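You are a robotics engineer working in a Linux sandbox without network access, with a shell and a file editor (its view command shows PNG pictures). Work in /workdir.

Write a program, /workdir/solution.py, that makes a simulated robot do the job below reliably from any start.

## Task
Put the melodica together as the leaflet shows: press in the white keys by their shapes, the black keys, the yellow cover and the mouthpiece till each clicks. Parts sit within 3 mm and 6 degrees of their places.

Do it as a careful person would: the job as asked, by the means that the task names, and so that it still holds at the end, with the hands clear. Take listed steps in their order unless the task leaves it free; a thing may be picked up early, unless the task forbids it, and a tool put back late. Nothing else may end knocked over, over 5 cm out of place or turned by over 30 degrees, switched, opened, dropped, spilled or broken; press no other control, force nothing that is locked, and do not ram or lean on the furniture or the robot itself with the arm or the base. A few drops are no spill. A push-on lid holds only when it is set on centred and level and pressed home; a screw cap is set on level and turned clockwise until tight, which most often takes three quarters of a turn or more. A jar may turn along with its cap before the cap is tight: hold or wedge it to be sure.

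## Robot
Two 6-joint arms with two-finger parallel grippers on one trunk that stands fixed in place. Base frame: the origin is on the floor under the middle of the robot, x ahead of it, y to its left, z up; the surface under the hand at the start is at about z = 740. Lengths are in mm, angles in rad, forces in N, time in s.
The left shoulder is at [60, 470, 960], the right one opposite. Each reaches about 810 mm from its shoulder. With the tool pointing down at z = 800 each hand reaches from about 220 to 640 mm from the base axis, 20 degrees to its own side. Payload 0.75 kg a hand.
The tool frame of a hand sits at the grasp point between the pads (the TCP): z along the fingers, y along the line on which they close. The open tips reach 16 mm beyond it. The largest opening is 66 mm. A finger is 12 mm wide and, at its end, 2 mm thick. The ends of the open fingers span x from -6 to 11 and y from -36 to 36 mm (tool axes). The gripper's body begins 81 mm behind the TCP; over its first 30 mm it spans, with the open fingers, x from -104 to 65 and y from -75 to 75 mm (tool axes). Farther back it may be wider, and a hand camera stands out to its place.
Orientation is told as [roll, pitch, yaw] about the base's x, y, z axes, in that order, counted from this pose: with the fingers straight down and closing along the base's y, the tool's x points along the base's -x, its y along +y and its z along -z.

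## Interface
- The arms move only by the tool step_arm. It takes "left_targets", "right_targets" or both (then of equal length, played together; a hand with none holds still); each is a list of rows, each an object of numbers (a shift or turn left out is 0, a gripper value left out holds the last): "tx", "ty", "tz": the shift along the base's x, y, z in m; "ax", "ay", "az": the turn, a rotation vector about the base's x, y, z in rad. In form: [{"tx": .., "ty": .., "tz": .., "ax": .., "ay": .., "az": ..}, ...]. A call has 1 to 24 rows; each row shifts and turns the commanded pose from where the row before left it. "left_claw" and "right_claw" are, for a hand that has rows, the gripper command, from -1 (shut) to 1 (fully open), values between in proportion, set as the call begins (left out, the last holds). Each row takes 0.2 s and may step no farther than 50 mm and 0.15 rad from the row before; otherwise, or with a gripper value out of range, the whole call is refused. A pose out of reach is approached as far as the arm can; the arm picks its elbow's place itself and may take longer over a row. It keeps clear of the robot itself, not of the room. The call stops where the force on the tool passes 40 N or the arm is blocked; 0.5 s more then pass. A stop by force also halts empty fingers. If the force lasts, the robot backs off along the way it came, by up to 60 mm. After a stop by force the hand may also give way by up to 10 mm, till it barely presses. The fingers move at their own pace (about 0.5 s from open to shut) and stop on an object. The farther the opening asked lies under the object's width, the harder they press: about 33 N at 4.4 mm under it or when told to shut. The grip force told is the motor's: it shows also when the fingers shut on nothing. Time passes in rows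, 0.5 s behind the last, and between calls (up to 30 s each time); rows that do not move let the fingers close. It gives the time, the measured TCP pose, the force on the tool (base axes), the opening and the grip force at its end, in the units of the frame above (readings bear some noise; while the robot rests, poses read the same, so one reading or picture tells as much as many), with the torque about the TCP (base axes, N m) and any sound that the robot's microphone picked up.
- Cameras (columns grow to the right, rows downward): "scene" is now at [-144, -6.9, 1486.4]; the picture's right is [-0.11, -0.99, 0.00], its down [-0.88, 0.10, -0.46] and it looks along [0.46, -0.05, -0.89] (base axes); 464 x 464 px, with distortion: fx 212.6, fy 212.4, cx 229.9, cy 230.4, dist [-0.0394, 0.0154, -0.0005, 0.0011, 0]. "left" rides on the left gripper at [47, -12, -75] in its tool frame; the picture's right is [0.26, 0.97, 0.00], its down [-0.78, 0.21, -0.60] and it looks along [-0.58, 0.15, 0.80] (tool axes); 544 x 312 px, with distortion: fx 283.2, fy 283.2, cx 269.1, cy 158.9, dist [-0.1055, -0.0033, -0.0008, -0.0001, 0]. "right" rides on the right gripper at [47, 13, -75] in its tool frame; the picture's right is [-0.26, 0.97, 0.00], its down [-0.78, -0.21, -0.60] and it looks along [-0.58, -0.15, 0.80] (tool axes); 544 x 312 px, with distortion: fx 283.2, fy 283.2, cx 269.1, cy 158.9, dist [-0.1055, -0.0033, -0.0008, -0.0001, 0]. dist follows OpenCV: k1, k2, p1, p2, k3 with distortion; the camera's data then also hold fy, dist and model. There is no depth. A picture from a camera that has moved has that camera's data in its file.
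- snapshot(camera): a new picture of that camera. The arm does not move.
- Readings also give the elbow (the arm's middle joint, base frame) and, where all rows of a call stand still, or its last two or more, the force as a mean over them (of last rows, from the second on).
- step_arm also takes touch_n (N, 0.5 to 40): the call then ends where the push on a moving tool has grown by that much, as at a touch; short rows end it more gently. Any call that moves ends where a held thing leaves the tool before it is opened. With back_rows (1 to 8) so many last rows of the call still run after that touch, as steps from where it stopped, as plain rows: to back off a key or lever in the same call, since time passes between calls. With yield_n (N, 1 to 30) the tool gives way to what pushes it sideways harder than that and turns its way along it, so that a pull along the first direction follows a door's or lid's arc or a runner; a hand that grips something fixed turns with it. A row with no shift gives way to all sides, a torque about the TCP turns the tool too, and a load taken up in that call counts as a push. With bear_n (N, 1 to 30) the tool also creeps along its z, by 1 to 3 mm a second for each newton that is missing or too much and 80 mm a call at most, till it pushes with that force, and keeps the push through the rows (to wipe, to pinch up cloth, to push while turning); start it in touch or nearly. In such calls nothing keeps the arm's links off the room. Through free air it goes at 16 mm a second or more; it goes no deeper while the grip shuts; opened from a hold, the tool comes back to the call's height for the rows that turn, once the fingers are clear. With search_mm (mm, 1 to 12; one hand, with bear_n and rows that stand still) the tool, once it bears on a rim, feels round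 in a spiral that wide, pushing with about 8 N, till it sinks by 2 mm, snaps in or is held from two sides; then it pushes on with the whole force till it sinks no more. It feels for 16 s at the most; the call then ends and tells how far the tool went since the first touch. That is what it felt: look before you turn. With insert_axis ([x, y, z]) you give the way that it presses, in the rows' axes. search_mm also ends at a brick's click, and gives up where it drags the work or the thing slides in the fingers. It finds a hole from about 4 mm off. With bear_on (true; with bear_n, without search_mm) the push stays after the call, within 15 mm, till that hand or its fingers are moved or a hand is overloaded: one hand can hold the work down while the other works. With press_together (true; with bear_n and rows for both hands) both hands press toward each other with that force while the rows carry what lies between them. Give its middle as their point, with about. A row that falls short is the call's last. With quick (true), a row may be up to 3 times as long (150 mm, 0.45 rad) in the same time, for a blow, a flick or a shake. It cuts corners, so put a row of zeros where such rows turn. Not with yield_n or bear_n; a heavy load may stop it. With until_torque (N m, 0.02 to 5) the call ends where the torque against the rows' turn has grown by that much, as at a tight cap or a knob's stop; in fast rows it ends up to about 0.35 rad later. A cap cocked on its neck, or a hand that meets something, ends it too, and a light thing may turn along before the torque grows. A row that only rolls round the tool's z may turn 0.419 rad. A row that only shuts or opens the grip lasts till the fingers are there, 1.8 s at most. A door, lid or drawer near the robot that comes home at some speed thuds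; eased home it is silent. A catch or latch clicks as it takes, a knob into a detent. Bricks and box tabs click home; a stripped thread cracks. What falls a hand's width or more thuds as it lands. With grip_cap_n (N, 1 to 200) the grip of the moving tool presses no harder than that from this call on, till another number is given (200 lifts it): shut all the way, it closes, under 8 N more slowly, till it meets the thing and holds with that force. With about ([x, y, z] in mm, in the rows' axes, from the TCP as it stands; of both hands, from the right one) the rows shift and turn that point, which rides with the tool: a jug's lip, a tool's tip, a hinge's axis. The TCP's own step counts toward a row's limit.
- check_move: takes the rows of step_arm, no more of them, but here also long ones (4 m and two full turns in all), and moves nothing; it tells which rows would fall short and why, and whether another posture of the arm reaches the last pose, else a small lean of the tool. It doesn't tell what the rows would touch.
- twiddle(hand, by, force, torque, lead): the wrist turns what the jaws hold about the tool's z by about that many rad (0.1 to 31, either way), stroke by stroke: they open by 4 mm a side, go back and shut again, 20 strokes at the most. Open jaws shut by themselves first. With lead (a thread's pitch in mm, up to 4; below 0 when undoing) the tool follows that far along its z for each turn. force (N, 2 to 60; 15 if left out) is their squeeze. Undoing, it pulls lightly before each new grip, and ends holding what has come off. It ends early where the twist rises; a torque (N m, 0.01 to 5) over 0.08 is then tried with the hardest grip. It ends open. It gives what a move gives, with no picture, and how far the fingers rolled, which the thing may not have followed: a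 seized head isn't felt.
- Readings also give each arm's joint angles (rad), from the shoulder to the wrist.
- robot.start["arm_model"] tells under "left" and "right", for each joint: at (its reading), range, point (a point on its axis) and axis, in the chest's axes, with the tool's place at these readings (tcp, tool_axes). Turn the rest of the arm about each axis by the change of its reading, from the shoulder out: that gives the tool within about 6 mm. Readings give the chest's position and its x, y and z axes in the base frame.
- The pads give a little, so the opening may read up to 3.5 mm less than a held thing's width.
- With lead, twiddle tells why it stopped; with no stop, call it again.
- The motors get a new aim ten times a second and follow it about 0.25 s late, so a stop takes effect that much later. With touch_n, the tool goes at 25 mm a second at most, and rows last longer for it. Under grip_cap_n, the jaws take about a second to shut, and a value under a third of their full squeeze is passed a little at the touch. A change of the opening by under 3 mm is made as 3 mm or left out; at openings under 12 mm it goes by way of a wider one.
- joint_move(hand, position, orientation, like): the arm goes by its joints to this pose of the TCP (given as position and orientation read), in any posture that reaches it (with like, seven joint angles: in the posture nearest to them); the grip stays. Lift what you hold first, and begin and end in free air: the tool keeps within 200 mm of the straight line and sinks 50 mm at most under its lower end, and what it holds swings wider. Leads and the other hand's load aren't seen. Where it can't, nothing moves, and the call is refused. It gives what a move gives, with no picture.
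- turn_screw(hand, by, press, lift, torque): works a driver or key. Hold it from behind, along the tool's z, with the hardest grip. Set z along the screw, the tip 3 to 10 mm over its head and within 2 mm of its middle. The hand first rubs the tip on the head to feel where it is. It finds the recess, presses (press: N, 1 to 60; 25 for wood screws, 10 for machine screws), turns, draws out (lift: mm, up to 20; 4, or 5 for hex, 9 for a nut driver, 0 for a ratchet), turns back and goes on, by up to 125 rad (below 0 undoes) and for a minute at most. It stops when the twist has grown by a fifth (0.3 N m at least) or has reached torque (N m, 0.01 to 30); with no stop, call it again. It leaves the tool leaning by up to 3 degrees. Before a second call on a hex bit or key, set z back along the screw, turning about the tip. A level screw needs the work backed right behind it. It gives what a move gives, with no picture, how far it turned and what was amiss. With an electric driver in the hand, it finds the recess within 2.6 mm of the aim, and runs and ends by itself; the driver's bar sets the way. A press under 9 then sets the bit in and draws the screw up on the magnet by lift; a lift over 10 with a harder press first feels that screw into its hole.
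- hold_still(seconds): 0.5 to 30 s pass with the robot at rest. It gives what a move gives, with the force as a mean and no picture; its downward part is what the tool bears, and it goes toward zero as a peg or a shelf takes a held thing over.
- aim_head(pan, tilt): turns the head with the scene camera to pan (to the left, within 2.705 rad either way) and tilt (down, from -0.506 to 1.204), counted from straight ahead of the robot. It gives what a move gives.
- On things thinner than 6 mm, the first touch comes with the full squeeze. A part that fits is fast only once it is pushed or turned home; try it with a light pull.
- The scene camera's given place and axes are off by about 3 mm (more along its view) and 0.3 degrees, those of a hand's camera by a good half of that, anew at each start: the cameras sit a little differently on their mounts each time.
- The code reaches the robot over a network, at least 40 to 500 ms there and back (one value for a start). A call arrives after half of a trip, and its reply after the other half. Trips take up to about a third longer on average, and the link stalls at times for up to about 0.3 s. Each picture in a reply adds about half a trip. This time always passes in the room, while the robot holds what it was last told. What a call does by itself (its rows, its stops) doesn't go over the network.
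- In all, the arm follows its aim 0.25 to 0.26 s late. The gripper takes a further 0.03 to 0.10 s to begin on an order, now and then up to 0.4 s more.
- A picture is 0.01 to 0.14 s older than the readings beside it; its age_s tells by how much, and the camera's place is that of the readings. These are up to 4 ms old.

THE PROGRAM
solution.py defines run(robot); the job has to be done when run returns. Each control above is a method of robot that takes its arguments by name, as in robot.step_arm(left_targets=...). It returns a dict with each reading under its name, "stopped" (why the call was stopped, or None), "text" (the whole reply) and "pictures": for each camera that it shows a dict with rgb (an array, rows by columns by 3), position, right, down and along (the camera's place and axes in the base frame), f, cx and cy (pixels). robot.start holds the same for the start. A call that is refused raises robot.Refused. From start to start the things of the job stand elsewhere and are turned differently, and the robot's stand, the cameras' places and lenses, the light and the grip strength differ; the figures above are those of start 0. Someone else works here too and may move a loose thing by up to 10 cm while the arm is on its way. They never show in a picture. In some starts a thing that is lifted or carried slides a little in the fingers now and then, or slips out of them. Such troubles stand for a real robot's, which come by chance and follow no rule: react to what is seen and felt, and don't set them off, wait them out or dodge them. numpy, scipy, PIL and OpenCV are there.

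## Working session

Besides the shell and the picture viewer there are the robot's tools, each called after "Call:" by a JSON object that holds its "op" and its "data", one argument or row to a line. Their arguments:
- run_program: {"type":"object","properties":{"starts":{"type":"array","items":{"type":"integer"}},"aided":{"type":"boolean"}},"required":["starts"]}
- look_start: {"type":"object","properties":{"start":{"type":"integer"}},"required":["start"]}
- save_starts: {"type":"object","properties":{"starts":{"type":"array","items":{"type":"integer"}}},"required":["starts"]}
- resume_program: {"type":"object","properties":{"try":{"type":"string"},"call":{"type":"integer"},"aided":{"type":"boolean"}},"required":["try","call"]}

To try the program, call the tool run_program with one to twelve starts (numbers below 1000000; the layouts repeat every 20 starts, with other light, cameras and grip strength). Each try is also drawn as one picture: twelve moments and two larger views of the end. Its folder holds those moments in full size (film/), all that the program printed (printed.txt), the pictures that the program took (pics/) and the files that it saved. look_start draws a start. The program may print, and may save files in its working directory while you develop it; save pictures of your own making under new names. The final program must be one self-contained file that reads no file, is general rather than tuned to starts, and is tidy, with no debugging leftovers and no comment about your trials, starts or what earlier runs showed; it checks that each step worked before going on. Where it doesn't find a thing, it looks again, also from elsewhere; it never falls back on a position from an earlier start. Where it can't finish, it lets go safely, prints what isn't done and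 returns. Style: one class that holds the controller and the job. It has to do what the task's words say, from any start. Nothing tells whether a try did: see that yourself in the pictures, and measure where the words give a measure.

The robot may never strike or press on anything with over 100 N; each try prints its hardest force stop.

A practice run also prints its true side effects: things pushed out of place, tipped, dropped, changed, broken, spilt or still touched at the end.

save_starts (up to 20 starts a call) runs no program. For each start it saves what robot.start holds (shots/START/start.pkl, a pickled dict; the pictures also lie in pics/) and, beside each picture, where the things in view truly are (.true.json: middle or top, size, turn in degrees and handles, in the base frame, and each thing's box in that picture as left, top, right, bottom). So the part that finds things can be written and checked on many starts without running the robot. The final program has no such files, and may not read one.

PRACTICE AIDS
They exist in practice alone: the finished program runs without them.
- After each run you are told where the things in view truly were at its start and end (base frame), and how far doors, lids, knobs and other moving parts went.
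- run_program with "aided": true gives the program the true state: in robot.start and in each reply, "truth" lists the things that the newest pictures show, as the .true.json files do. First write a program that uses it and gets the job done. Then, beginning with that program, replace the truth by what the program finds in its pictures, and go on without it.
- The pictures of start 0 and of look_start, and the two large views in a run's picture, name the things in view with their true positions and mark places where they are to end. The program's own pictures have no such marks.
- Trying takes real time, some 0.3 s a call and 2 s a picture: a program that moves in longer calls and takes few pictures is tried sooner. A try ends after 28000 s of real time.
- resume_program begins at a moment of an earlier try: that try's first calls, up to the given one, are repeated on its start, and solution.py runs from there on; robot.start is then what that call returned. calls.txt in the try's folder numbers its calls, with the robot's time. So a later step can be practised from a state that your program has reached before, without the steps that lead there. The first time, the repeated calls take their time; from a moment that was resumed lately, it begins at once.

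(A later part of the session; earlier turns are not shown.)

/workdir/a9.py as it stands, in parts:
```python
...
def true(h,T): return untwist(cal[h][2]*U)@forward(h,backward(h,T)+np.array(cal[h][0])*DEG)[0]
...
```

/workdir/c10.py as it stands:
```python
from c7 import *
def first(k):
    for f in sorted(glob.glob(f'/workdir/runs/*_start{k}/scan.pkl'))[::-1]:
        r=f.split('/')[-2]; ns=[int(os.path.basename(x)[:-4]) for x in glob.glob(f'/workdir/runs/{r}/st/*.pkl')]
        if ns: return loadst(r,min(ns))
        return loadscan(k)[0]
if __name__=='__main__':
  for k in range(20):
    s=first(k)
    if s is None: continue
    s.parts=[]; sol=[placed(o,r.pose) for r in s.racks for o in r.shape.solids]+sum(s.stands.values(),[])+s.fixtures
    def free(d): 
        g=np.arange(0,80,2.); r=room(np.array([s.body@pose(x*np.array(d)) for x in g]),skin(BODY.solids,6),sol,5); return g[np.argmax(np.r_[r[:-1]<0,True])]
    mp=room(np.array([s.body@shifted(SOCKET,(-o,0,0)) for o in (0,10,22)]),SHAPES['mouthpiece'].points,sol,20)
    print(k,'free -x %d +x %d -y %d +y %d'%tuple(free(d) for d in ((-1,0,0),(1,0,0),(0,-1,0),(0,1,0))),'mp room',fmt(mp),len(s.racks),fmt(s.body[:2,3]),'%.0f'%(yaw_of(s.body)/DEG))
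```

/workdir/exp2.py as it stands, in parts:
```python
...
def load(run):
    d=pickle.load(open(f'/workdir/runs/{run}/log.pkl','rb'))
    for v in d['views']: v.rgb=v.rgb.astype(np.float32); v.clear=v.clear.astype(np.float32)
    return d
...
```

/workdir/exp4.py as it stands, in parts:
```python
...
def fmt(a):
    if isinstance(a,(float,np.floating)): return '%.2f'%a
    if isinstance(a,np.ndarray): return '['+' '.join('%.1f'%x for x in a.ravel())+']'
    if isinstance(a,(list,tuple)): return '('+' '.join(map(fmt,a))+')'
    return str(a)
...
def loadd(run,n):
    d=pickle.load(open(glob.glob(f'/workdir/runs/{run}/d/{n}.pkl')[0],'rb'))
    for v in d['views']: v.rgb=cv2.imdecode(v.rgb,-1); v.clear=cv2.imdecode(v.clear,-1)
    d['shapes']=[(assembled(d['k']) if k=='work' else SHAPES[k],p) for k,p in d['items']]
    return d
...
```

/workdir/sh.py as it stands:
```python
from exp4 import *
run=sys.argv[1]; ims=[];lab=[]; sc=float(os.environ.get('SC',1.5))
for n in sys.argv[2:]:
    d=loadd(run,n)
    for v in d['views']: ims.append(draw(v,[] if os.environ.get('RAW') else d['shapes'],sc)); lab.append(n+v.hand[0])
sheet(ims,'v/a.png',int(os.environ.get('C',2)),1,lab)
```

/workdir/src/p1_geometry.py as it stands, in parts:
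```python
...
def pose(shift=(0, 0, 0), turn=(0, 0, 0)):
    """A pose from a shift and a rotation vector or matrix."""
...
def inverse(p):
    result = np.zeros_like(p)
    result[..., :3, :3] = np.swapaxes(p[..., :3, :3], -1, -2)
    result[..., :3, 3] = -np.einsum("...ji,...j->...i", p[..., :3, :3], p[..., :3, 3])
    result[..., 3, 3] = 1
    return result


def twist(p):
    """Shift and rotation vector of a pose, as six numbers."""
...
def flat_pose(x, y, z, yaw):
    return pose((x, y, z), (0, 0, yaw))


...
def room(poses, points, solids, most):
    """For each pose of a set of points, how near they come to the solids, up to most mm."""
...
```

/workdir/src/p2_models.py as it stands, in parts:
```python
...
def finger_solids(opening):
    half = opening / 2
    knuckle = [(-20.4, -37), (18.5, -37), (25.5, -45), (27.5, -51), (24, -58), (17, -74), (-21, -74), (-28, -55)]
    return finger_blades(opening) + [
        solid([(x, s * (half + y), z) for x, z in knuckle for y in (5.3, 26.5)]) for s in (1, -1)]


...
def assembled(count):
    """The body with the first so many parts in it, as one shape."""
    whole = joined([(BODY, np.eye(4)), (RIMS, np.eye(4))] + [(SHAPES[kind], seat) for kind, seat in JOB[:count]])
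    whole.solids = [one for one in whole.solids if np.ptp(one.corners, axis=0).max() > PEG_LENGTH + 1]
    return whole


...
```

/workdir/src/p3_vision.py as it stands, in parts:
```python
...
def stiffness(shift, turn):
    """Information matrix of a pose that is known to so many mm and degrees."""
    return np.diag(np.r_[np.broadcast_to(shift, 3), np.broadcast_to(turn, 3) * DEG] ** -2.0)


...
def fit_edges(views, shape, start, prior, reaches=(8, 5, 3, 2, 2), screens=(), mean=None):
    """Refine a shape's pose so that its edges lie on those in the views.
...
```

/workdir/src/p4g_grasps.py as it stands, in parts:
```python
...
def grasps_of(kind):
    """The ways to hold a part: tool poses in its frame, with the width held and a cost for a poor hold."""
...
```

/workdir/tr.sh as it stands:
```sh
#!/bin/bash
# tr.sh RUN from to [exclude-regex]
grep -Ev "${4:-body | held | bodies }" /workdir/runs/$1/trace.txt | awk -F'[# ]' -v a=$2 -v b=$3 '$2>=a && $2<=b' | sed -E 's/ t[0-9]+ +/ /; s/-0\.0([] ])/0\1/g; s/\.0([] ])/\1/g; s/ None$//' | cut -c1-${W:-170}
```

```bash
cd /workdir && cat src/p4g_grasps.py; grep -h -A3 "nudge" runs/02[78]*/trace.txt runs/03*/trace.txt | grep -E "nudge|grip" | sed -E 's/ t[0-9]+ +/ /; s/-0\.0([] ])/0\1/g; s/\.0([] ])/\1/g' | cut -c1-130; cat c15.py c7.py
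```

```text
# ---------------------------------------------------------------- grasps

# Where fingers can hold a part: the axis that they close along, and the block between them.
BLOCKS = {kind: [(0, ((-10.15, 10.15), (-56, -11.1), (0, 12))), (0, (TAIL[kind], (-11.1, 56), (0, 12))),
                 (2, ((-10.15, 10.15), (-33, -11.1), (0, 12))), (2, ((-10.15, 10.15), (-56, -39), (0, 12))),
                 (2, (TAIL[kind], (-11.1, 56), (0, 12)))] for kind in TAIL}
BLOCKS.update(black=[(0, ((-4.5, 4.5), (-31, 15.4), (0, 20.6))), (0, ((-4.5, 4.5), (14, 32.7), (0, 11.8))),
                     (2, ((-4.5, 4.5), (-19, 15.4), (0, 20.6)))],
              cover=[(1, ((-50, 50), (-16, 16), (0, 8)))],
              mouthpiece=[(1, ((-16, 2), (-10, 10), (-5, 5))), (1, ((-46, -18), (-8, 8), (-5, 5)))])
PAD = np.array([(x, 0, z) for z in np.arange(-8.9, 0.5) for x in np.linspace(-5.5, 5.5, 7)])
STAND_OFF = pose((0, 0, -60))
HANDOVER_COST = 4.0


def some(holds, index):
    """One or several of a record's holds."""
    return Record(**{name: values[index] for name, values in vars(holds).items()})


def each(holds):
    return [some(holds, i) for i in range(len(holds.cost))]


def together(groups):
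    return Record(**{name: np.concatenate([vars(holds)[name] for holds in groups]) for name in vars(groups[0])})


def charged(holds, cost, **fields):
    """The holds that remain possible with this cost added."""
    return some(Record(**vars(holds) | fields | {"cost": holds.cost + cost}), np.isfinite(cost))


def varied(holds, count):
    """So many cheap holds that differ from each other."""
    marks = spread_out(holds.pose, [TIP, (15, 0, -25)]).reshape(-1, 6)
    likeness, chosen = np.zeros(len(marks)), []
    for _ in range(min(count, len(marks))):
        chosen.append((holds.cost + likeness).argmin())
        likeness += 6 * np.exp(-((marks - marks[chosen[-1]]) ** 2).sum(1) / 15 ** 2)
        likeness[chosen[-1]] = np.inf
    return some(holds, chosen)


def block_grasps(axis, limits, lengthwise):
    """Tool poses that have the fingertips on a block's two faces, and the share of the pad in touch."""
    low, high = np.array(limits, float).T
    stations = [np.linspace(a + 2, b - 2, 7 if b - a > 11 else 4) for a, b in limits]
    stations[lengthwise] = np.linspace(low[lengthwise] + 7, high[lengthwise] - 7,
                                       min(round((high - low)[lengthwise] / 8) - 1, 7))
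    stations[axis] = [(low[axis] + high[axis]) / 2]
    down = FINGERS_DOWN if axis == 1 else np.roll(np.eye(3), axis - 1, 0)
    turns = rotations(axis, np.arange(0, 360, 15) * DEG)[:, None] @ down @ rotations(2, [0, np.pi])
    tips = np.array([pose(tip, turn) for tip in corners_of(*stations) for turn in turns.reshape(-1, 3, 3)])
    pads = spread_out(tips, PAD)
    return tips @ pose(-TIP), ((pads >= low) & (pads <= high)).all(-1).mean(1)


@functools.lru_cache(None)
def grasps_of(kind):
    """The ways to hold a part: tool poses in its frame, with the width held and a cost for a poor hold."""
    groups = []
    for axis, limits in BLOCKS[kind]:
        tools, touch = block_grasps(axis, limits, LENGTHWISE[kind])
        width = np.ptp(limits[axis])
        sound = (touch > 0.29) & ((tools[:, 2, 2] < -0.7) | (kind != "mouthpiece"))
        tools, touch = tools[sound], touch[sound]
        path = corners_of((-1.3, 3.5, 8.2), np.array([1, -1]) * (width / 2 + 3), np.arange(-50, 15, 3))
        points = np.vstack([path, hand_points("left", round(width + 5), True)[0], *hand_points("left", round(width + 12), True)])
        lever = norm(spread_out(tools, [TIP])[:, 0] - CENTRES[kind], axis=1)
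        holds = charged(Record(pose=tools, width=np.full(len(tools), width),
                               cost=14 * np.maximum(0.8 - touch, 0) ** 2 + (lever / (20 if kind == "cover" else 60)) ** 2),
                        np.where(room(tools, points, SHAPES[kind].solids, 2) > 1.7, 0, np.inf))
        groups += [Record(**vars(holds) | {"pose": turn @ holds.pose})
                   for turn in SYMMETRY[kind][:None if kind == "mouthpiece" else 1]]
    return together(groups)


def pinches(kind, tips):
    """Holds of any skew, from poses of the fingertips in a part's frame: each is centred on what lies between them."""
    points = skin(SHAPES[kind].solids, 1.7)
    x, y, depth = np.moveaxis(spread_out(inverse(tips), points).astype(np.float32), -1, 0)
    depth = -depth
    extents, contacts = np.zeros((3, 2, len(tips))), np.zeros((3, 2, 2, len(tips)))
    for (i, spare), (j, side) in itertools.product(enumerate((-2, 0, 2.5)), enumerate((1, -1))):
        height = np.where((depth > -spare) & (np.abs(x) < 4.7 + 0.25 * depth + spare), side * y - 0.1 * depth, -99)
        extents[i, j] = height.max(1)
        touching = height > extents[i, j, :, None] - 0.5
        contacts[i, j] = [(touching * along).sum(1) / touching.sum(1) for along in (x, depth)]
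    width, wedge = extents[1].sum(0), (extents[1] - extents[0]).max(0)
    skew = norm(contacts[1, 0] - contacts[1, 1], axis=0) / np.maximum(width, 1)
    tools = shifted(tips, tips[:, :3, 1] * (extents[2, 0] - extents[2, 1])[:, None] / 2) @ pose(-TIP)
    opening = 3 * np.round(extents[2].sum(0) / 3) + 9
    lever = norm(tips[:, :3, 3] - CENTRES[kind], axis=1)
    holds = Record(pose=tools, width=width, opening=opening, cost=3 * wedge ** 2 + 15 * skew ** 2 + (lever / 40) ** 2)
    return some(holds, (width > 8) & (opening <= FULL_OPENING) & (wedge < 2.2) & (skew < 0.75))


def barrier(margin, scale):
    """A cost that rises as a margin is used up, and is infinite beyond it."""
    return np.where(margin > 0, 8 * np.exp(-np.maximum(margin, 0) / scale), np.inf)


def strain(q):
    """The cost of postures with a stretched elbow or with joints near their limits."""
    return barrier(np.minimum(q - JOINT_LOW, JOINT_HIGH - q) - 0.03, [0.1, 0.1, 0.17, 0.1, 0.1, 0.08]).sum(-1)


def crowding(hand, tools, openings, solids, cost, spare=0.0):
    """The costs, raised by how near a gripper at each of the tool poses comes to the solids."""
    cost, openings = cost.copy(), np.round(np.broadcast_to(openings, len(cost)))
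    for opening in np.unique(openings):
        tips, rest = hand_points(hand, opening, True)
        rough = hand_points(hand, opening, False)[1]
        for points, least, scale in ((rough, 4 + 2 * spare, 1e-3), (tips, spare, 1), (rest, 4 + 2 * spare, 3)):
            index = np.flatnonzero(np.isfinite(cost) & (openings == opening))
            cost[index] += barrier(room(tools[index], points, solids, least + 4 * scale + 0.1) - least, scale)
    return cost
#831 nudge black left [621.7 263.1 757.1] 2.57 [1.5 -29.1 6] [0.5 -0.1 0.9] [0.9 -0.1 -0.5] 21.65
#840 grip [1 0.3 -0.4 -0.2 0.2 -0.1] 22.40 21.65
#921 nudge black left [707.2 409.2 748.1] 5.28 [1 4.2 10.6] [0.3 -0.2 0.9] [-0.7 0.6 0.4] 23.28
#931 grip [0.4 -0.1 -0.2 0.2 -0.1 0] 20.90 23.28
#865 nudge black left [556.2 284.7 750.7] 2.37 [-4.6 28.8 1.3] [0 -0.4 -0.9] [-1 -0.2 0.1] 22.30
#874 grip [-0.3 0 -0.7 0.1 0.1 0.1] 23.10 22.30
#784 nudge black left [201.8 273.5 744.7] 4.57 [-0.6 -4 5.8] [0 -0.8 -0.6] [-0.9 0.3 -0.4] 48.21
#794 grip [0.3 0.4 0.3 -0.1 0 0.1] 49.10 48.21
#917 nudge black left [704.1 300.9 748] 5.63 [0.5 -21.4 -2.8] [0.1 1 -0.2] [-0.7 0.2 0.6] 14.59
#926 grip [-0.1 -0.4 0.1 -0.1 -0.1 0] 1.00 14.59
#943 nudge black left [724.3 266.3 744.1] 13.23 [4.1 3.5 11] [0.1 -0.6 -0.8] [-0.6 -0.7 0.4] 26.74
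#952 grip [-0.5 0.7 0.3 0 0.1 -0.1] 21.00 26.74
#1154 nudge black left [696 202.7 743.7] 13.35 [1.5 20.1 10.6] [-0.1 -0.5 0.8] [-0.8 -0.4 -0.3] 29.04
#1163 grip [-0.2 0.1 0 0.1 -0.2 -0.2] 1.00 29.04
#555 nudge L right [403.2 -550.4 754.3] 1.27 [-4.1 18.7 4.4] [-0.8 0 0.7] [-0.7 0.1 -0.8] 17.93
#566 grip [0.1 -0.1 0.2 0 0.2 0.2] 18.60 17.93
#1385 nudge black left [739.6 244.3 742.8] 6.65 [4.4 -13.6 5.9] [0 0 1] [-0.7 0.8 0] 20.48
#1394 grip [-0.5 0.9 0.2 0.2 -0.1 -0.2] 20.80 20.48
#457 nudge R right [449.5 -46.1 770.1] 0.99 [2.6 5.1 3.5] [1 0 -0.1] [0.1 0.4 0.9] 15.03
#466 grip [-0.1 0.5 0.9 0.2 -0.3 0.1] 15.00 15.03
#1402 nudge black left [619 229.8 746.4] 2.17 [4.5 -8.1 9.3] [0 1 0.2] [-0.5 0.2 -0.8] 49.52
#1411 grip [-0.6 0.7 0.3 0 0.1 -0.2] 49.40 49.52
#1486 nudge black left [696.9 250.9 743.2] 10.27 [4.5 -0.1 11.5] [0 -0.3 -0.9] [-0.7 -0.7 0.2] 23.37
#1497 grip [-0.2 0 1.1 -0.1 -0.3 -0.2] 20.80 23.37
#1804 nudge black left [710.9 345.4 743.5] 13.05 [1.4 -24.2 3.5] [0 0.8 -0.6] [-0.8 0.4 0.5] 22.00
#1813 grip [-0.5 -0.3 0.3 -0.2 0 -0.1] 1.00 22.00
from c9 import *
from c10 import first
for k,s,p in cases:
    t=time.time(); H=s.awkward_picks('left',p); print(k,len(H.cost),'%.1fs'%(time.time()-t))
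    for h in each(varied(H,2)): print('   ',fmt((h.cost,carry(h.pose,TIP),h.pose[:3,1],h.pose[:3,2],h.width,h.opening)),'tipz',fmt(carry(p.pose@h.pose,TIP)[2]-740))
for k in range(20):
    s=first(k)
    if s is None: continue
    s.home=s.body; s.parts=[]; pl=s.best_place('mouthpiece')
    if apart(pl,s.body)[0]>.1: print(k,fmt(twist(inverse(s.body)@pl)))
from exp4 import *
def loadst(run,n):
    s=Assembler.__new__(Assembler); vars(s).update(pickle.load(open(f'/workdir/runs/{run}/st/{n}.pkl','rb'))); s.reading=dict(left_width=66,right_width=66); return s
if __name__=='__main__':
  for run,n in zip(sys.argv[1::2],sys.argv[2::2]):
    s=loadst(run,n); print(run,'body',fmt(s.body[:3,3]),[fmt(r.pose[:2,3]) for r in s.racks])
    for p in s.parts:
        print(p.kind,fmt(centre_of(p)),'up',fmt(p.pose[2,:3]),'len',fmt(p.pose[:3,1]),'%.2f'%p.share,[(len(h.cost),fmt(h.cost.min(initial=99))) for h in (s.picks(hand,p) for hand in HANDS)])
```

```bash
cd /workdir && sed -n 1,173p src/p2_models.py | grep -v '^$' | cut -c1-150 | head -150
```

```text
# ---------------------------------------------------------------- the gripper
TIP = np.array([3.45, 0.0, 15.4])
FULL_OPENING, PAD_GIVE = 66.0, 1.0
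@functools.lru_cache(200)
def finger_blades(opening):
    half = opening / 2
    return [solid(np.vstack([corners_of((-1.3, 8.2), s * (half + np.array([0.1, 1.56])), [15.4]),
                             corners_of((-20.4, 18.5), s * (half + np.array([5.3, 25.0])), [-37.15])]))
            for s in (1, -1)]
@functools.lru_cache(200)
def finger_solids(opening):
    half = opening / 2
    knuckle = [(-20.4, -37), (18.5, -37), (25.5, -45), (27.5, -51), (24, -58), (17, -74), (-21, -74), (-28, -55)]
    return finger_blades(opening) + [
        solid([(x, s * (half + y), z) for x, z in knuckle for y in (5.3, 26.5)]) for s in (1, -1)]
@functools.lru_cache(None)
def palm_solids(hand):
    camera_y = -13 * SIDE[hand]
    housing = [(-121, -121), (-108, -95), (-98, -95), (-58, -113), (-38, -116), (-38, -136), (-78, -141)]
    return [box((-22, 18), (-77, 77), (-99, -72)),
            solid(np.vstack([corners_of((-41, 33), (-25, 25), (-102, -88)),
                             corners_of((-22, 18), (-77, 77), (-99, -88))])),
            box((17, 63), (camera_y - 12, camera_y + 12), (-95, -71)),
            box((-41, 16), (-26, 26), (-136, -98)),
            solid([(x, y, z) for x, z in housing for y in (-26, 26)]),
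            solid(np.vstack([ring((0, 0, z), 2, 45, 8) for z in (-228, -130)]))]
def hand_solids(hand, opening):
    return finger_solids(opening) + palm_solids(hand)
@functools.lru_cache(None)
def hand_points(hand, opening, fine):
    """Points all over a gripper's fingertips, and over the rest of it."""
    points = skin(hand_solids(hand, opening), 11 if fine else 24)
    if fine:
        blades = skin(finger_blades(opening), 2.5)
        pads = corners_of((-3, 0, 3, 6, 9.7), np.array([1, -1]) * (opening / 2 + 1.5), (11, 16))
        points = np.vstack([points, blades[blades[:, 2] > -8], pads])
    return points[points[:, 2] > -20], points[points[:, 2] <= -20]
def arm_solids(hand, q, opening):
    tool, elbow, wrist = forward(hand, q)
    forearm = pose(elbow, rotations(2, q[0]) @ rotations(1, q[1] + q[2]))
    return [placed(FOREARM_SOLID, forearm)] + [placed(one, tool) for one in hand_solids(hand, opening)]
OUTLINE = solid(np.vstack([one.corners for one in hand_solids("left", 30)])).corners
FOREARM_RADIUS = 45.0
FOREARM_SOLID = solid(np.vstack([ring((0, 0, z), 2, FOREARM_RADIUS, 8) for z in (-40, FOREARM)]))
TRUNK = [box((-300, 177), (-610, 610), (772, 834))] + [
    solid(np.vstack([ring((*SHOULDER[hand][:2], z), 2, 85, 8) for z in (830, 1010)])) for hand in HANDS]
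# ---------------------------------------------------------------- the melodica
PITCH = 21.5
PLATE_Z, BODY_Z, PEG_LENGTH, HOLE_RADIUS = 24.5, 36.5, 9.0, 2.7
WHITE_ORDER = ("L", "M", "R", "L", "M", "M", "R", "L", "M", "R")
TAIL = {"L": (-10.15, 4.7), "M": (-4.7, 4.7), "R": (-4.7, 10.15)}
WHITE_X, WHITE_Y = PITCH * (np.arange(10) - 4.5), -6.5
BLACK_X, BLACK_Y = PITCH * np.array([-4.0, -3, -1, 0, 1, 3, 4]), 16.6
COVER_Y = 49.8
PEGS = {kind: [(0, -36), (np.mean(TAIL[kind]), 36)] for kind in TAIL}
PEGS.update(black=[(0, -22.0), (0, 24.0)], cover=[(-119, 0), (119, 0)])
KEY_SEATS = ([(kind, pose((x, WHITE_Y, PLATE_Z))) for kind, x in zip(WHITE_ORDER, WHITE_X)]
             + [("black", pose((x, BLACK_Y, PLATE_Z))) for x in BLACK_X])
HOLES = np.array([carry(seat, (*peg, 0)) for kind, seat in KEY_SEATS for peg in PEGS[kind]])
def peg_solids(kind):
    return [solid(np.vstack([ring((*peg, z), 2, radius) for z, radius in ((0, 2.5), (-6.5, 2.5), (-PEG_LENGTH, 1))]))
            for peg in PEGS[kind]]
def white_solids(kind):
    return [box((-10.15, 10.15), (-56, -11.1), (0, 12)), box(TAIL[kind], (-11.1, 56), (0, 12))] + peg_solids(kind)
def black_solids():
    ridge = np.vstack([corners_of((-4.5, 4.5), (-32.8, 15.4), [11.8]), corners_of((-4.3, 4.3), (-27.7, 15.4), [20.6])])
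    return [box((-4.5, 4.5), (-32.8, 32.7), (0, 11.8)), solid(ridge)] + peg_solids("black")
def mouthpiece_solids():
    profiles = (((0, 5.6), (12.5, 5.6), (14, 4.6)), ((0, 10), (-14, 10), (-20.5, 8.6)),
                ((-20.5, 8.6), (-45.5, 7.1), (-48, 4.8)))
    return [solid(np.vstack([ring((x, 0, 0), 0, radius, 16) for x, radius in profile])) for profile in profiles]
def cover_solids():
    return [solid(np.vstack([corners_of((-134, 134), (-16, 16), (1, 7.4)),
                             corners_of((-133, 133), (-15, 15), (0, 8.4))]))] + peg_solids("cover")
def rack_solids(length, width, rails, height):
    return [box((-length / 2, length / 2), (-width / 2, width / 2), (0, 5))] + [
        box((side * x - 3, side * x + 3), (-width / 2, width / 2), (5, height)) for x in rails for side in (1, -1)]
def hole_rims(centres):
    """The rims of holes in a level face, as a shape."""
    outward = np.tile(ring((0, 0, 0), 2, 1, 8), (len(centres), 1))
    points, up = np.repeat(centres, 8, 0) + HOLE_RADIUS * outward, np.tile(UP, (len(outward), 1))
    return Record(solids=[], points=points, corners=points, along=np.cross(up, outward),
                  faces=np.stack([up, -outward], 1), across=9 * np.stack([outward, -up], 1),
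                  sharp=np.ones(len(points), bool), tone=np.full(len(points), LIGHT))
BODY = shape_of([box((side * 108.5, side * 135), (-65, 66.5), (0, BODY_Z)) for side in (1, -1)]
                + [box((-108.5, 108.5), (50.5, 66.5), (0, BODY_Z)),
                   box((-108.5, 108.5), (-64.6, 50.5), (0, PLATE_Z))], 4)
SHAPES = {kind: shape_of(white_solids(kind), 2.5, LIGHT) for kind in TAIL}
SHAPES.update(black=shape_of(black_solids(), 1.8, DARK), cover=shape_of(cover_solids(), 3, YELLOW),
              mouthpiece=shape_of(mouthpiece_solids(), 2, LIGHT))
WHITE_RACK = shape_of(rack_solids(264, 220, (46, 94), 17), 6)
BLACK_RACK = shape_of(rack_solids(170, 180, (36, 60), 17), 6)
LEAFLET_LEAN = pose(turn=(0, 0.55, 0))
LEAFLET = solid(np.vstack([carry(LEAFLET_LEAN, corners_of((-3, 6), (-215, 215), (0, 307))),
                           corners_of([170], (-215, 215), [0])]))
STANDS = {"cover": [box((side * 80, side * 90), (-23, 23), (-14, 0)) for side in (1, -1)],
          "mouthpiece": [box((-49, 11), (-18, 18), (-16, -10)), box((-22, 8), (-16.5, 16.5), (-16, -4))]}
SOCKET = pose((-135, -18.2, 20.1))
CENTRES = {kind: np.array([0.0, 0, 6]) for kind in SHAPES} | {"black": np.array([0.0, 0, 9]), "mouthpiece": np.array([-17.0, 0, 0])}
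JOB = KEY_SEATS + [("cover", pose((0, COVER_Y, BODY_Z))), ("mouthpiece", SOCKET)]
RIMS = hole_rims(np.vstack([HOLES, [(x, COVER_Y, BODY_Z) for x, _ in PEGS["cover"]]]))
# The turns that leave a part as it is, and the way that it goes into its seat.
SYMMETRY = {kind: np.eye(4)[None] for kind in SHAPES} | {
    "cover": np.array([np.eye(4), pose(turn=np.pi * UP)]),
    "mouthpiece": np.array([pose(turn=(turn * DEG, 0, 0)) for turn in range(0, 360, 20)])}
INWARD = {kind: -UP for kind in SHAPES} | {"mouthpiece": np.array([1.0, 0, 0])}
LENGTHWISE = {kind: 1 for kind in SHAPES} | {"cover": 0, "mouthpiece": 0}
# How far from home a part stands at the mouth of its seat, and when it is started so that it stays.
MOUTH = {kind: PEG_LENGTH for kind in SHAPES} | {"mouthpiece": 14.0}
STARTED = 7.5
PRESS_SPOTS = {kind: np.array([0.0, -17, 12]) for kind in TAIL} | {"black": 20.6 * UP, "cover": 8.4 * UP}
NAMES = {kind: "white key" for kind in TAIL} | {"black": "black key", "cover": "cover", "mouthpiece": "mouthpiece"}
@functools.lru_cache(None)
def shaded(kind, ends_only=False):
    """A part's shape as it shows in a hand's shadow, or just those edges that run across its length."""
    shape = SHAPES[kind]
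    keep = (np.abs(shape.along[:, LENGTHWISE[kind]]) < 0.7) | (not ends_only)
    edges = {name: getattr(shape, name)[keep] for name in ("points", "along", "faces", "across", "sharp")}
    return Record(**vars(shape) | edges | {"tone": np.where(shape.tone == LIGHT, PLAIN, shape.tone)[keep]})
@functools.lru_cache(2)
def assembled(count):
    """The body with the first so many parts in it, as one shape."""
    whole = joined([(BODY, np.eye(4)), (RIMS, np.eye(4))] + [(SHAPES[kind], seat) for kind, seat in JOB[:count]])
    whole.solids = [one for one in whole.solids if np.ptp(one.corners, axis=0).max() > PEG_LENGTH + 1]
    return whole
def misfit(kind, p):
    """From a part's pose in its seat's frame: how far out each peg is, and the most that one is out and beside."""
    marks = np.array([(14, 0, 0), (-10, 0, 0)] if kind == "mouthpiece" else [(*peg, -4) for peg in PEGS[kind]])
    gaps = carry(p, marks) - marks
    outs = -gaps @ INWARD[kind]
    return Record(outs=outs, out=outs.max(), beside=norm(gaps + np.outer(outs, INWARD[kind]), axis=1).max())
```

```bash
cd /workdir && cat c9.py | head -30; ls shots/0 shots/0/pics; python - <<'E'
import json,glob,numpy as np
for k in range(20):
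    T={}
    for f in glob.glob(f'shots/{k}/pics/*.true.json'):
        J=json.load(open(f)); J=J if isinstance(J,list) else J.get('things',J)
        for t in J:
            if 'key' in t['name']: T[tuple(t['centre'])]=t
    o=[]
    for c,t in T.items():
        d=min(np.hypot(c[0]-60,c[1]-470*s) for s in(1,-1))
        if d>610 or c[0]<260: o.append('%s%s d%.0f t%s'%(t['name'][0],list(map(int,c)),d,t.get('tilt')))
    print(k,len(T),o)
E
```

```text
from c7 import *
cases=[]
for run,n in (('027_start0',825),('027_start7',952)):
    s=loadst(run,n); cases+=[(run,s,p) for p in s.parts if p.kind=='black']
for k,xy in ((11,(556,285)),(15,(201,274))):
    s,d=loadscan(k); p=min(s.parts,key=lambda p:norm(centre_of(p)[:2]-xy)); s.parts=[q for q in s.parts if q is p or q.kind in STANDS]; cases.append((k,s,p))
if __name__=='__main__':
  ims=[]
  for k,s,p in cases:
    print(k,fmt(centre_of(p)),'up',fmt(p.pose[2,:3]),'len',fmt(p.pose[:3,1]))
    d=pickle.load(open(f'runs/{k}/scan.pkl' if isinstance(k,str) else f'runs/020_start{k}/scan.pkl','rb'))
    v=max(d['views'],key=lambda v:len(visible_edges(v,SHAPES['black'],p.pose).points)/norm(v.pose[:3,3]-p.pose[:3,3])**2)
    ims.append(draw(v,[(SHAPES['black'],p.pose)],2,(380,300)))
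    H=grasps_of('black'); sol=s.obstacles(p)
    for lean in (0,10,20,30):
        row=[]
        for yaw in (0,10,20,30,45):
            c=np.concatenate([s.stance_costs('left',p.pose@H.pose@pose(TIP,(a*lean*DEG,0,b*yaw*DEG))@pose(-TIP),H.width+10+yaw/5,sol)+H.cost for a in (1,-1) for b in (1,-1)])
            row.append(c.min())
        print('   lean',lean,fmt(np.array(row)))
  sheet(ims,'v/a.png',5,1,[str(c[0]) for c in cases])
shots/0:
pics
start.pkl

shots/0/pics:
000_left.json
000_left.png
000_left.true.json
000_right.json
000_right.png
000_right.true.json
000_scene.json
000_scene.png
000_scene.true.json
0 15 ['b[703, 405, 749] d646 t107']
1 15 []
2 15 []
3 15 []
4 15 []
5 15 ['w[243, -312, 750] d242 t0']
6 15 []
7 15 []
8 15 []
9 15 ['w[253, -262, 750] d284 t0']
10 15 []
11 15 ['w[240, -331, 750] d227 t0']
12 15 []
13 15 []
14 15 []
15 15 ['b[199, 276, 745] d239 t90']
16 15 ['b[690, 245, 745] d669 t90']
17 15 []
18 15 []
19 15 []
```

```bash
cd /workdir && W=130 ./tr.sh 031_start32 226 330 "body |bodies|take|held" | head -50; W=170 ./tr.sh 031_start32 419 470 "body |bodies|take|held"; ls runs/031_start32/d | sort -n | awk -F. '$1>287 && $1<340' | tr '\n' ' '
```

```text
#226 SETBACK the part slipped out of the fingers
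#226 MARK 2 cpu 31.06
#239 about [455.1 -10 755.1] (black [386.2 173.4 744.9] 0.98) (cover [279.4 -23.7 759.3] 0.57)
#260 search
#260 found (R [201.9 -118.6 31.1] 0.78 0.38)
#260 PICK R right [526.5 -354.6 760] [0 -0.1 1] 3.82 ([2.7 4.8 7.3] [0 0.5 -0.9])
#269 grip [-0.9 -0.1 -0.7 0 -0.1 -0.2] 14.80 14.85
#271 CHAIN right 1.60 ([3 5 8.5] [0 0.5 -0.9])
#275 off [41.8 41.4] 3.30 [-2 -2.3 41.6 -0.2 0.1 0.5]
#278 off [18.1 18] 0.80 [-0.4 -0.7 18 -0.1 0.1 0]
#278 line 18.06 0.80 12.56
#279 line 13.22 0.81 7.72
#282 off [7.3 7.3] 0.32 [0.1 -0.2 7.3 0 -0.2 -0.2]
#283 push 12 1 [0.7 -1.7 -7.6]
#287 inspect 0.90 168 -0.10 0.23 [0 -0.2 -0.2 -0.2 -0.2 0]
#287 MARK 3 cpu 41.73
#287 PICK L right [337 -359.3 763.4] [0 0 1] 8.21 ([0 -49 7.3] [0 0 -1])
#297 grip [0.3 0.3 0.3 0 0.2 -0.2] 20.20 20.30
#299 CHAIN right 4.36 ([0.1 -49.9 7.5] [0 0 -1])
#303 off [40.7 40.8] 2.95 [-2 -2.1 40.8 0 0.5 0.1]
#306 off [17.2 21.1] 0.83 [0.4 0.1 19.1 3.1 -0.2 0.5]
#306 line 21.07 0.83 15.57
#307 line 17.88 1.87 14.50
#308 line 14.14 0.67 8.64
#311 off [14.2 21.4] 1.11 [0.2 0.5 17.8 5.8 0.1 -0.1]
#311 line 21.45 1.11 14.50
#312 line 16.61 0.87 11.11
#313 line 12.95 0.82 7.50
#316 off [14.3 21.6] 1.83 [-0.6 1.1 17.9 5.8 0.2 -0.1]
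#316 line 21.56 1.83 14.50
#317 line 15.70 1.37 14.50
#318 line 19.18 1.87 14.50
#319 line 13.88 1.01 8.38
#322 off [14.2 21.6] 2.04 [-0.8 1.3 17.9 5.8 0.3 0]
#322 line 21.59 2.04 14.50
#323 line 15.09 5.40 14.50
#324 line 14.77 7.00 14.50
#325 line 14.67 7.38 14.50
#326 line 14.30 7.27 14.50
#327 line 14.37 6.57 14.50
#328 line 14.36 6.70 14.50
#329 line 13.96 7.46 14.50
#330 line 13.88 6.99 14.50
#419 MARK 3 cpu 50.81
#436 about [309.7 -200 755.1] (M [338.3 -269.8 763.2] 0.93) (L [275.8 -209.7 750.5] 0.89) (M [337.7 -314.7 763.2] 0.94)
#457 search
#457 found (R [-16.4 -13.5 30.3] 0.89 0.51) (R [183.1 -92.7 58.9] 0.64 0.14)
#457 nudge R right [449.5 -46.1 770.1] 0.99 [2.6 5.1 3.5] [1 0 -0.1] [0.1 0.4 0.9] 15.03
#466 grip [-0.1 0.5 0.9 0.2 -0.3 0.1] 15.00 15.03
290.pkl 293.pkl 299.pkl 303.pkl 306.pkl 311.pkl 316.pkl 322.pkl 
```

```bash
cd /workdir && W=150 ./tr.sh 031_start32 1056 1097 "body |bodies" ; W=150 ./tr.sh 031_start36 1020 1062 "body |bodies"; SC=1.2 python sh.py 031_start32 1089 1096; cp v/a.png v/b.png; ls runs/031_start32/d | sort -n | awk -F. '$1>1070 && $1<1100' | tr '\n' ' '
```

```text
#1056 inspect 0.93 157 -0.13 0.28 [0.1 -0.3 -0.3 -0.3 -0.2 0]
#1056 MARK 9 cpu 160.44
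#1056 PICK R right [351.1 -513.4 745.9] [0 0 -1] 15.86 ([0 -18.1 6] [0 0.3 1]) ([6.3 -4.1 6] [-0.3 -1 0]) ([0 -18.1 7.3] [0 0 -1])
#1059 take right 0.85 110 11.50 [0.1 0.2 0 0.5 -0.1 0.1]
#1062 take right 0.84 231 20.29 [0.1 0.2 0 0.5 -0.2 0.1]
#1065 grip [0.4 -0.5 0.6 0 0.1 -0.1] 20.50 20.30
#1067 held right 0.78 91 14.53 [-0.8 0.1 0 0 -0.8 0.1]
#1067 CHAIN right 15.13 ([0.1 -16.8 6.2] [0 0.3 1]) ([6.3 -4.1 6] [-0.3 -1 0]) ([0 -18.1 7.3] [0 0 -1])
#1069 held right 0.69 93 9.47 [0.5 -0.1 -0.4 -0.1 -0.8 -0.1]
#1072 take left 0.91 124 16.05 [0.4 -2.5 0.3 -1.8 0.1 0.6]
#1075 take left 0.88 253 39.54 [-0.4 -2.5 1.3 -1.7 0.6 1]
#1078 grip [-0.6 0.1 -0.3 0 0 0] 14.00 12.00
#1081 held left 0.36 102 0.22 [-0.9 0.1 1.7 -0.1 -24.2 0]
#1081 CHAIN left 9.97 ([5.8 -3.7 6] [-0.3 -1 0]) ([0 -18.1 7.3] [0 0 -1])
#1083 held left 0.48 112 0.25 [1 0.1 -6 0.7 -20.8 -0.5]
#1087 take right 0.27 67 0.79 [7.8 -0.8 0.4 0 0.2 0.4]
#1089 SETBACK the part is not where it was
#1089 MARK 9 cpu 167.01
#1089 CHAIN left 10.01 ([5.4 -9.7 5.9] [0.1 -1 0]) ([0 -25.8 7.3] [0 0 -1])
#1091 held left 0.49 112 3.68 [-0.2 0 0.1 0 0 -0.2]
#1094 take right 0.20 57 0.30 [2.7 -2.7 -0.1 0 0 -0.8]
#1096 SETBACK the part is not where it was
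#1096 MARK 9 cpu 167.90
#1021 take left 0.78 185 16.61 [-0.5 -0.3 0.4 -0.6 -0.4 0.1]
#1024 take left 0.81 378 34.23 [-0.5 -0.1 0.8 0.3 -0.6 -0.2]
#1028 grip [-0.2 0.7 0.2 0 -0.1 -0.1] 11.90 12.00
#1030 held left 0.80 96 17.30 [-0.5 0 -0.2 0 -0.6 0.1]
#1030 CHAIN left 16.61 ([2.3 22.6 6] [-1 -0.3 0]) ([2.7 -4.1 6] [-0.3 1 0]) ([2.7 31.3 8.7] [0 -0.3 -1])
#1032 held left 0.79 94 19.27 [0 0 0.3 0.2 0.7 0.1]
#1035 take right 0.81 98 0.05 [-1.2 -0.1 -1.1 0 -0.4 0]
#1038 take right 0.86 195 2.16 [-2.5 -0.3 2.7 -0.7 -0.3 1.8]
#1041 grip [0.5 -0.3 0.2 -0.1 0.2 0.1] 15.30 12.00
#1044 held right 0.31 91 0.57 [1 0 0 0 -5.7 0]
#1044 CHAIN right 11.47 ([2.2 -4 6] [-0.3 1 0]) ([2.7 31.3 8.7] [0 -0.3 -1])
#1047 held right 0.27 96 0.25 [6 0 2.3 -0.1 -5.6 -0.1]
#1050 take left 0.47 112 1.71 [1.6 4.5 1.3 0.1 0 0.6]
#1052 SETBACK the part is not where it was
#1052 MARK 9 cpu 171.03
#1052 CHAIN right 11.47 ([2.2 -4 6] [-0.3 1 0]) ([2.7 31.3 8.7] [0 -0.3 -1])
#1054 held right 0.80 85 9.70 [0.9 -0.3 0 -1.3 -6.6 -0.4]
#1057 take left 0.87 147 14.93 [-2.1 0.1 0.8 0 0.1 0]
#1060 take left 0.87 285 29.88 [-2.4 0.5 1.5 0.2 -0.3 -0.1]
1072.pkl 1075.pkl 1081.pkl 1083.pkl 1087.pkl 1091.pkl 1094.pkl Traceback (most recent call last):
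  File "/workdir/sh.py", line 4, in <module>
    d=loadd(run,n)
  File "/workdir/exp4.py", line 35, in loadd
    d=pickle.load(open(glob.glob(f'/workdir/runs/{run}/d/{n}.pkl')[0],'rb'))
                       ~~~~~~~~~~~~~~~~~~~~~~~~~~~~~~~~~~~~~~~~~~~^^^
IndexError: list index out of range
```

```bash
cd /workdir && SC=1.2 python sh.py 031_start32 1075 1081 1087 1094; python - <<'E'
from exp4 import *
for kind in ('L','M','R','black'):
    H=grasps_of(kind); pts=SHAPES[kind].corners
    r=np.array([room(inverse(p)[None],pts[pts[:,2]<-3],finger_solids(round(w)),6)[0] for p,w in zip(H.pose,H.width)])
    print(kind,len(r),[(t,int((r<t).sum())) for t in (0,1,2,3,4)])
E
```

```text
L 5053 [(0, 181), (1, 206), (2, 233), (3, 307), (4, 384)]
M 4474 [(0, 134), (1, 150), (2, 160), (3, 269), (4, 621)]
R 5053 [(0, 181), (1, 206), (2, 233), (3, 307), (4, 384)]
black 2206 [(0, 0), (1, 4), (2, 14), (3, 101), (4, 391)]
```

View /workdir/v/a.png

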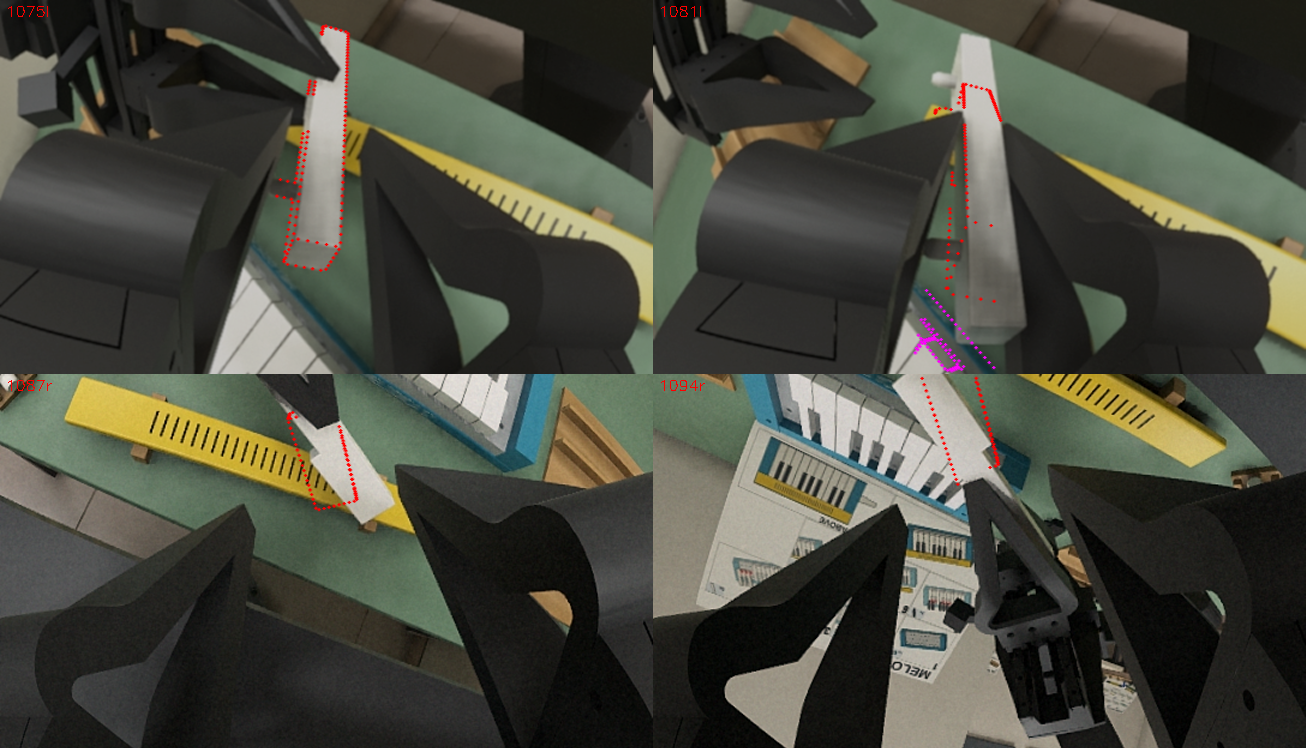

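```bash
cd /workdir && grep -n "^def " src/p1_geometry.py src/p3_vision.py src/p4_finding.py | cut -d: -f3- | tr '\n' ';' | sed 's/def //g'; echo; sed -n '/^def fit_edges/,/^def fit_part/p' src/p3_vision.py; sed -n '/^def skin/,/^def /p' src/p1_geometry.py; cat > e1.py <<'E'
from exp4 import *
d=loadd('031_start28',1720); W=assembled(d['k']); b0=d['body']@inverse(pose((-6.8,4.6,0)))
for x in (-7,0,7):
  for y in (-12,-6,0,6,12):
    t=time.time(); st=b0@flat_pose(x,y,0,0)
    f=fit_edges(d['views'],W,st,stiffness((4,4,.2),(.06,.06,2)),(9,5,3))
    print(x,y,fmt((f.share,twist(inverse(b0)@f.pose)*U,time.time()-t)))
E
python e1.py
```

```text
pose(shift=(0, 0, 0), turn=(0, 0, 0)):;inverse(p):;twist(p):;untwist(six):;carry(p, points):;shifted(p, shift):;flat_pose(x, y, z, yaw):;yaw_of(p):;blend(a, b, share):;apart(a, b):;unit(v):;rotations(axis, angles):;leaning(heading, lean, spin):;far_apart(points, count):;tool_pose(position, orientation=(0, 0, 0)):;forward(hand, q):;backward(hand, tool):;joint_room(q):;weight_torque(q):;solid(points):;corners_of(xs, ys, zs):;box(xs, ys, zs):;ring(centre, axis, radius, count=12):;placed(one, p):;outside(one, points):;skin(solids, step):;room(poses, points, solids, most):;hidden(points, eye, solids, grow=-0.05):;shape_of(solids, step, tone=PLAIN):;joined(members):;camera_pose(picture):;lens_of(picture):;project(lens, points):;pixels_of(view, points):;rays_of(lens, pixels):;on_level(view, pixels, z):;sample(image, pixels):;view_of(picture, gain, lens, p, screens):;silhouette(view, solids, p=None):;without(view, solids):;grown(mask, radius):;disc(radius):;pixel_slopes(lens, relative, points):;visible_edges(view, shape, p, screens=()):;edge_offsets(view, edges, reach):;edge_equations(view, shape, p, reach, screens=()):;stiffness(shift, turn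):;seen_from(information, frame):;fit_edges(views, shape, start, prior, reaches=(8, 5, 3, 2, 2), screens=(), mean=None):;end_evidence(views, kind, p, screens):;fit_part(views, kind, expected, prior, screens=(), other_starts=()):;dark_spots(view):;fit_points(lens, relative, points, pixels):;match_holes(view, spots, body, slack):;tints(rgb):;balance(images):;materials(view):;patches(mask):;rectangle(points, z):;flat_poses(xs, ys, z, yaws):;spread_out(poses, points):;find_mat(views, z):;find_body(view, mat):;find_leaflet(view, mat):;table_materials(view, top, screens):;foreign_materials(view, count, body):;occupancy(views, points, masks_of, screens=()):;clumps(points, gap):;best_views(views, points, count):;find_rack(views, wood, z):;main_bar(points, length, width):;ways_to_lie(kind, bar, rolls):;best_fit(views, guesses, solids):;part_along(views, kinds, bar, solids):;find_parts(views, cells, shares, solids, sought=SHAPES, least=0.72):;solids_of(part):;centre_of(part):;overlap(part, other):;
def fit_edges(views, shape, start, prior, reaches=(8, 5, 3, 2, 2), screens=(), mean=None):
    """Refine a shape's pose so that its edges lie on those in the views.

    The prior, an information matrix in the shape's axes, pulls toward mean
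    (the start if left out). The result's share tells how much of the visible
    outline was found where the pose has it. Each of several views may be off
    by a pixel or so against the others.
    """
    p, mean = start, start if mean is None else mean
    information, count, share = prior, 0, 0.0
    for reach in reaches:
        found = [edge_equations(view, shape, p, reach, screens) for view in views]
        rows, offset, weight = (np.concatenate([getattr(one, name) for one in found])
                                for name in ("rows", "offset", "weight"))
        count = len(offset)
        if count < 8:
            return Record(pose=p, share=0.0, count=count, information=prior)
        rows = np.hstack([rows, block_diag(*[one.edges.normal for one in found])])
        known = block_diag(prior, np.eye(2 * len(views)) * (6 if len(views) > 1 else 1e6))
        drift = np.r_[twist(inverse(mean) @ p), np.zeros(2 * len(views))]
        step = np.zeros(len(drift))
        for scale in np.maximum(reach * np.array([0.6, 0.4, 0.25, 0.2]), 0.4):
            trust = weight / (1 + ((offset - rows @ step) / scale) ** 2) ** 2 / max(scale, 0.6) ** 2
            information = known + rows.T @ (rows * trust[:, None])
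            step = np.linalg.solve(information, rows.T @ (trust * offset) - known @ drift)
        p = p @ untwist(step[:6])
        share = np.mean((weight > 0) * np.exp(-0.5 * ((offset - rows @ step) / 0.9) ** 2))
    return Record(pose=p, share=share, count=count, information=information[:6, :6])


def end_evidence(views, kind, p, screens):
    """How well a part's ends, shoulders and pegs show where the pose has them."""
    total = 0.0
    for view in views:
        found = edge_equations(view, shaded(kind, True), p, 3, screens)
        slope = np.abs(found.edges.slope[:, LENGTHWISE[kind]])
        hit = np.sqrt(found.weight) * np.exp(-0.5 * found.offset ** 2 / (0.6 ** 2 + (0.4 * slope) ** 2))
        total += np.minimum(slope / 0.8, 1) @ (hit - 0.15)
    return total


def fit_part(views, kind, expected, prior, screens=(), other_starts=()):
def skin(solids, step):
    """Points about a step apart on the solids' surfaces, their corners among them."""
    points = [one.corners for one in solids]
    count = sum(map(len, points))
    for one in solids:
        for triangle in one.corners[ConvexHull(one.corners).simplices]:
            cuts = int(2 * np.ptp(triangle, axis=0).max() / step) + 1
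            a, b = np.nonzero(np.add.outer(np.arange(cuts + 1), np.arange(cuts + 1)) <= cuts)
            points.append(np.c_[a, b, cuts - a - b] @ triangle / cuts)
    points = np.vstack(points)
    return points[np.union1d(np.arange(count), np.unique(np.round(points / step), axis=0, return_index=True)[1])]


def room(poses, points, solids, most):
-7 -12 (0.37 [-6.5 -7.6 -0.1 -0.0 0.0 -0.1] 0.13)
-7 -6 (0.51 [-6.5 -3.1 -0.1 0.0 0.0 0.0] 0.12)
-7 0 (0.55 [-6.5 2.5 -0.1 -0.0 0.0 -0.0] 0.11)
-7 6 (0.77 [-6.5 10.3 -0.1 0.1 0.1 -0.1] 0.11)
-7 12 (0.77 [-6.5 10.4 -0.1 0.1 0.1 -0.1] 0.11)
0 -12 (0.37 [-6.5 -7.7 -0.1 -0.0 0.0 -0.1] 0.12)
0 -6 (0.51 [-6.5 -3.1 -0.1 0.0 0.0 0.0] 0.11)
0 0 (0.55 [-6.5 2.3 -0.1 -0.0 0.0 -0.1] 0.11)
0 6 (0.77 [-6.5 10.3 -0.1 0.1 0.1 -0.1] 0.11)
0 12 (0.77 [-6.5 10.3 -0.1 0.1 0.1 -0.1] 0.11)
7 -12 (0.26 [13.3 -4.6 -0.1 0.0 0.0 2.5] 0.11)
7 -6 (0.39 [14.6 -2.7 -0.2 0.0 -0.0 0.3] 0.10)
7 0 (0.38 [13.9 3.8 -0.1 0.0 0.0 1.3] 0.10)
7 6 (0.58 [14.7 10.3 -0.1 0.1 0.0 -0.1] 0.09)
7 12 (0.58 [14.7 10.4 -0.1 0.1 0.0 -0.0] 0.09)
```

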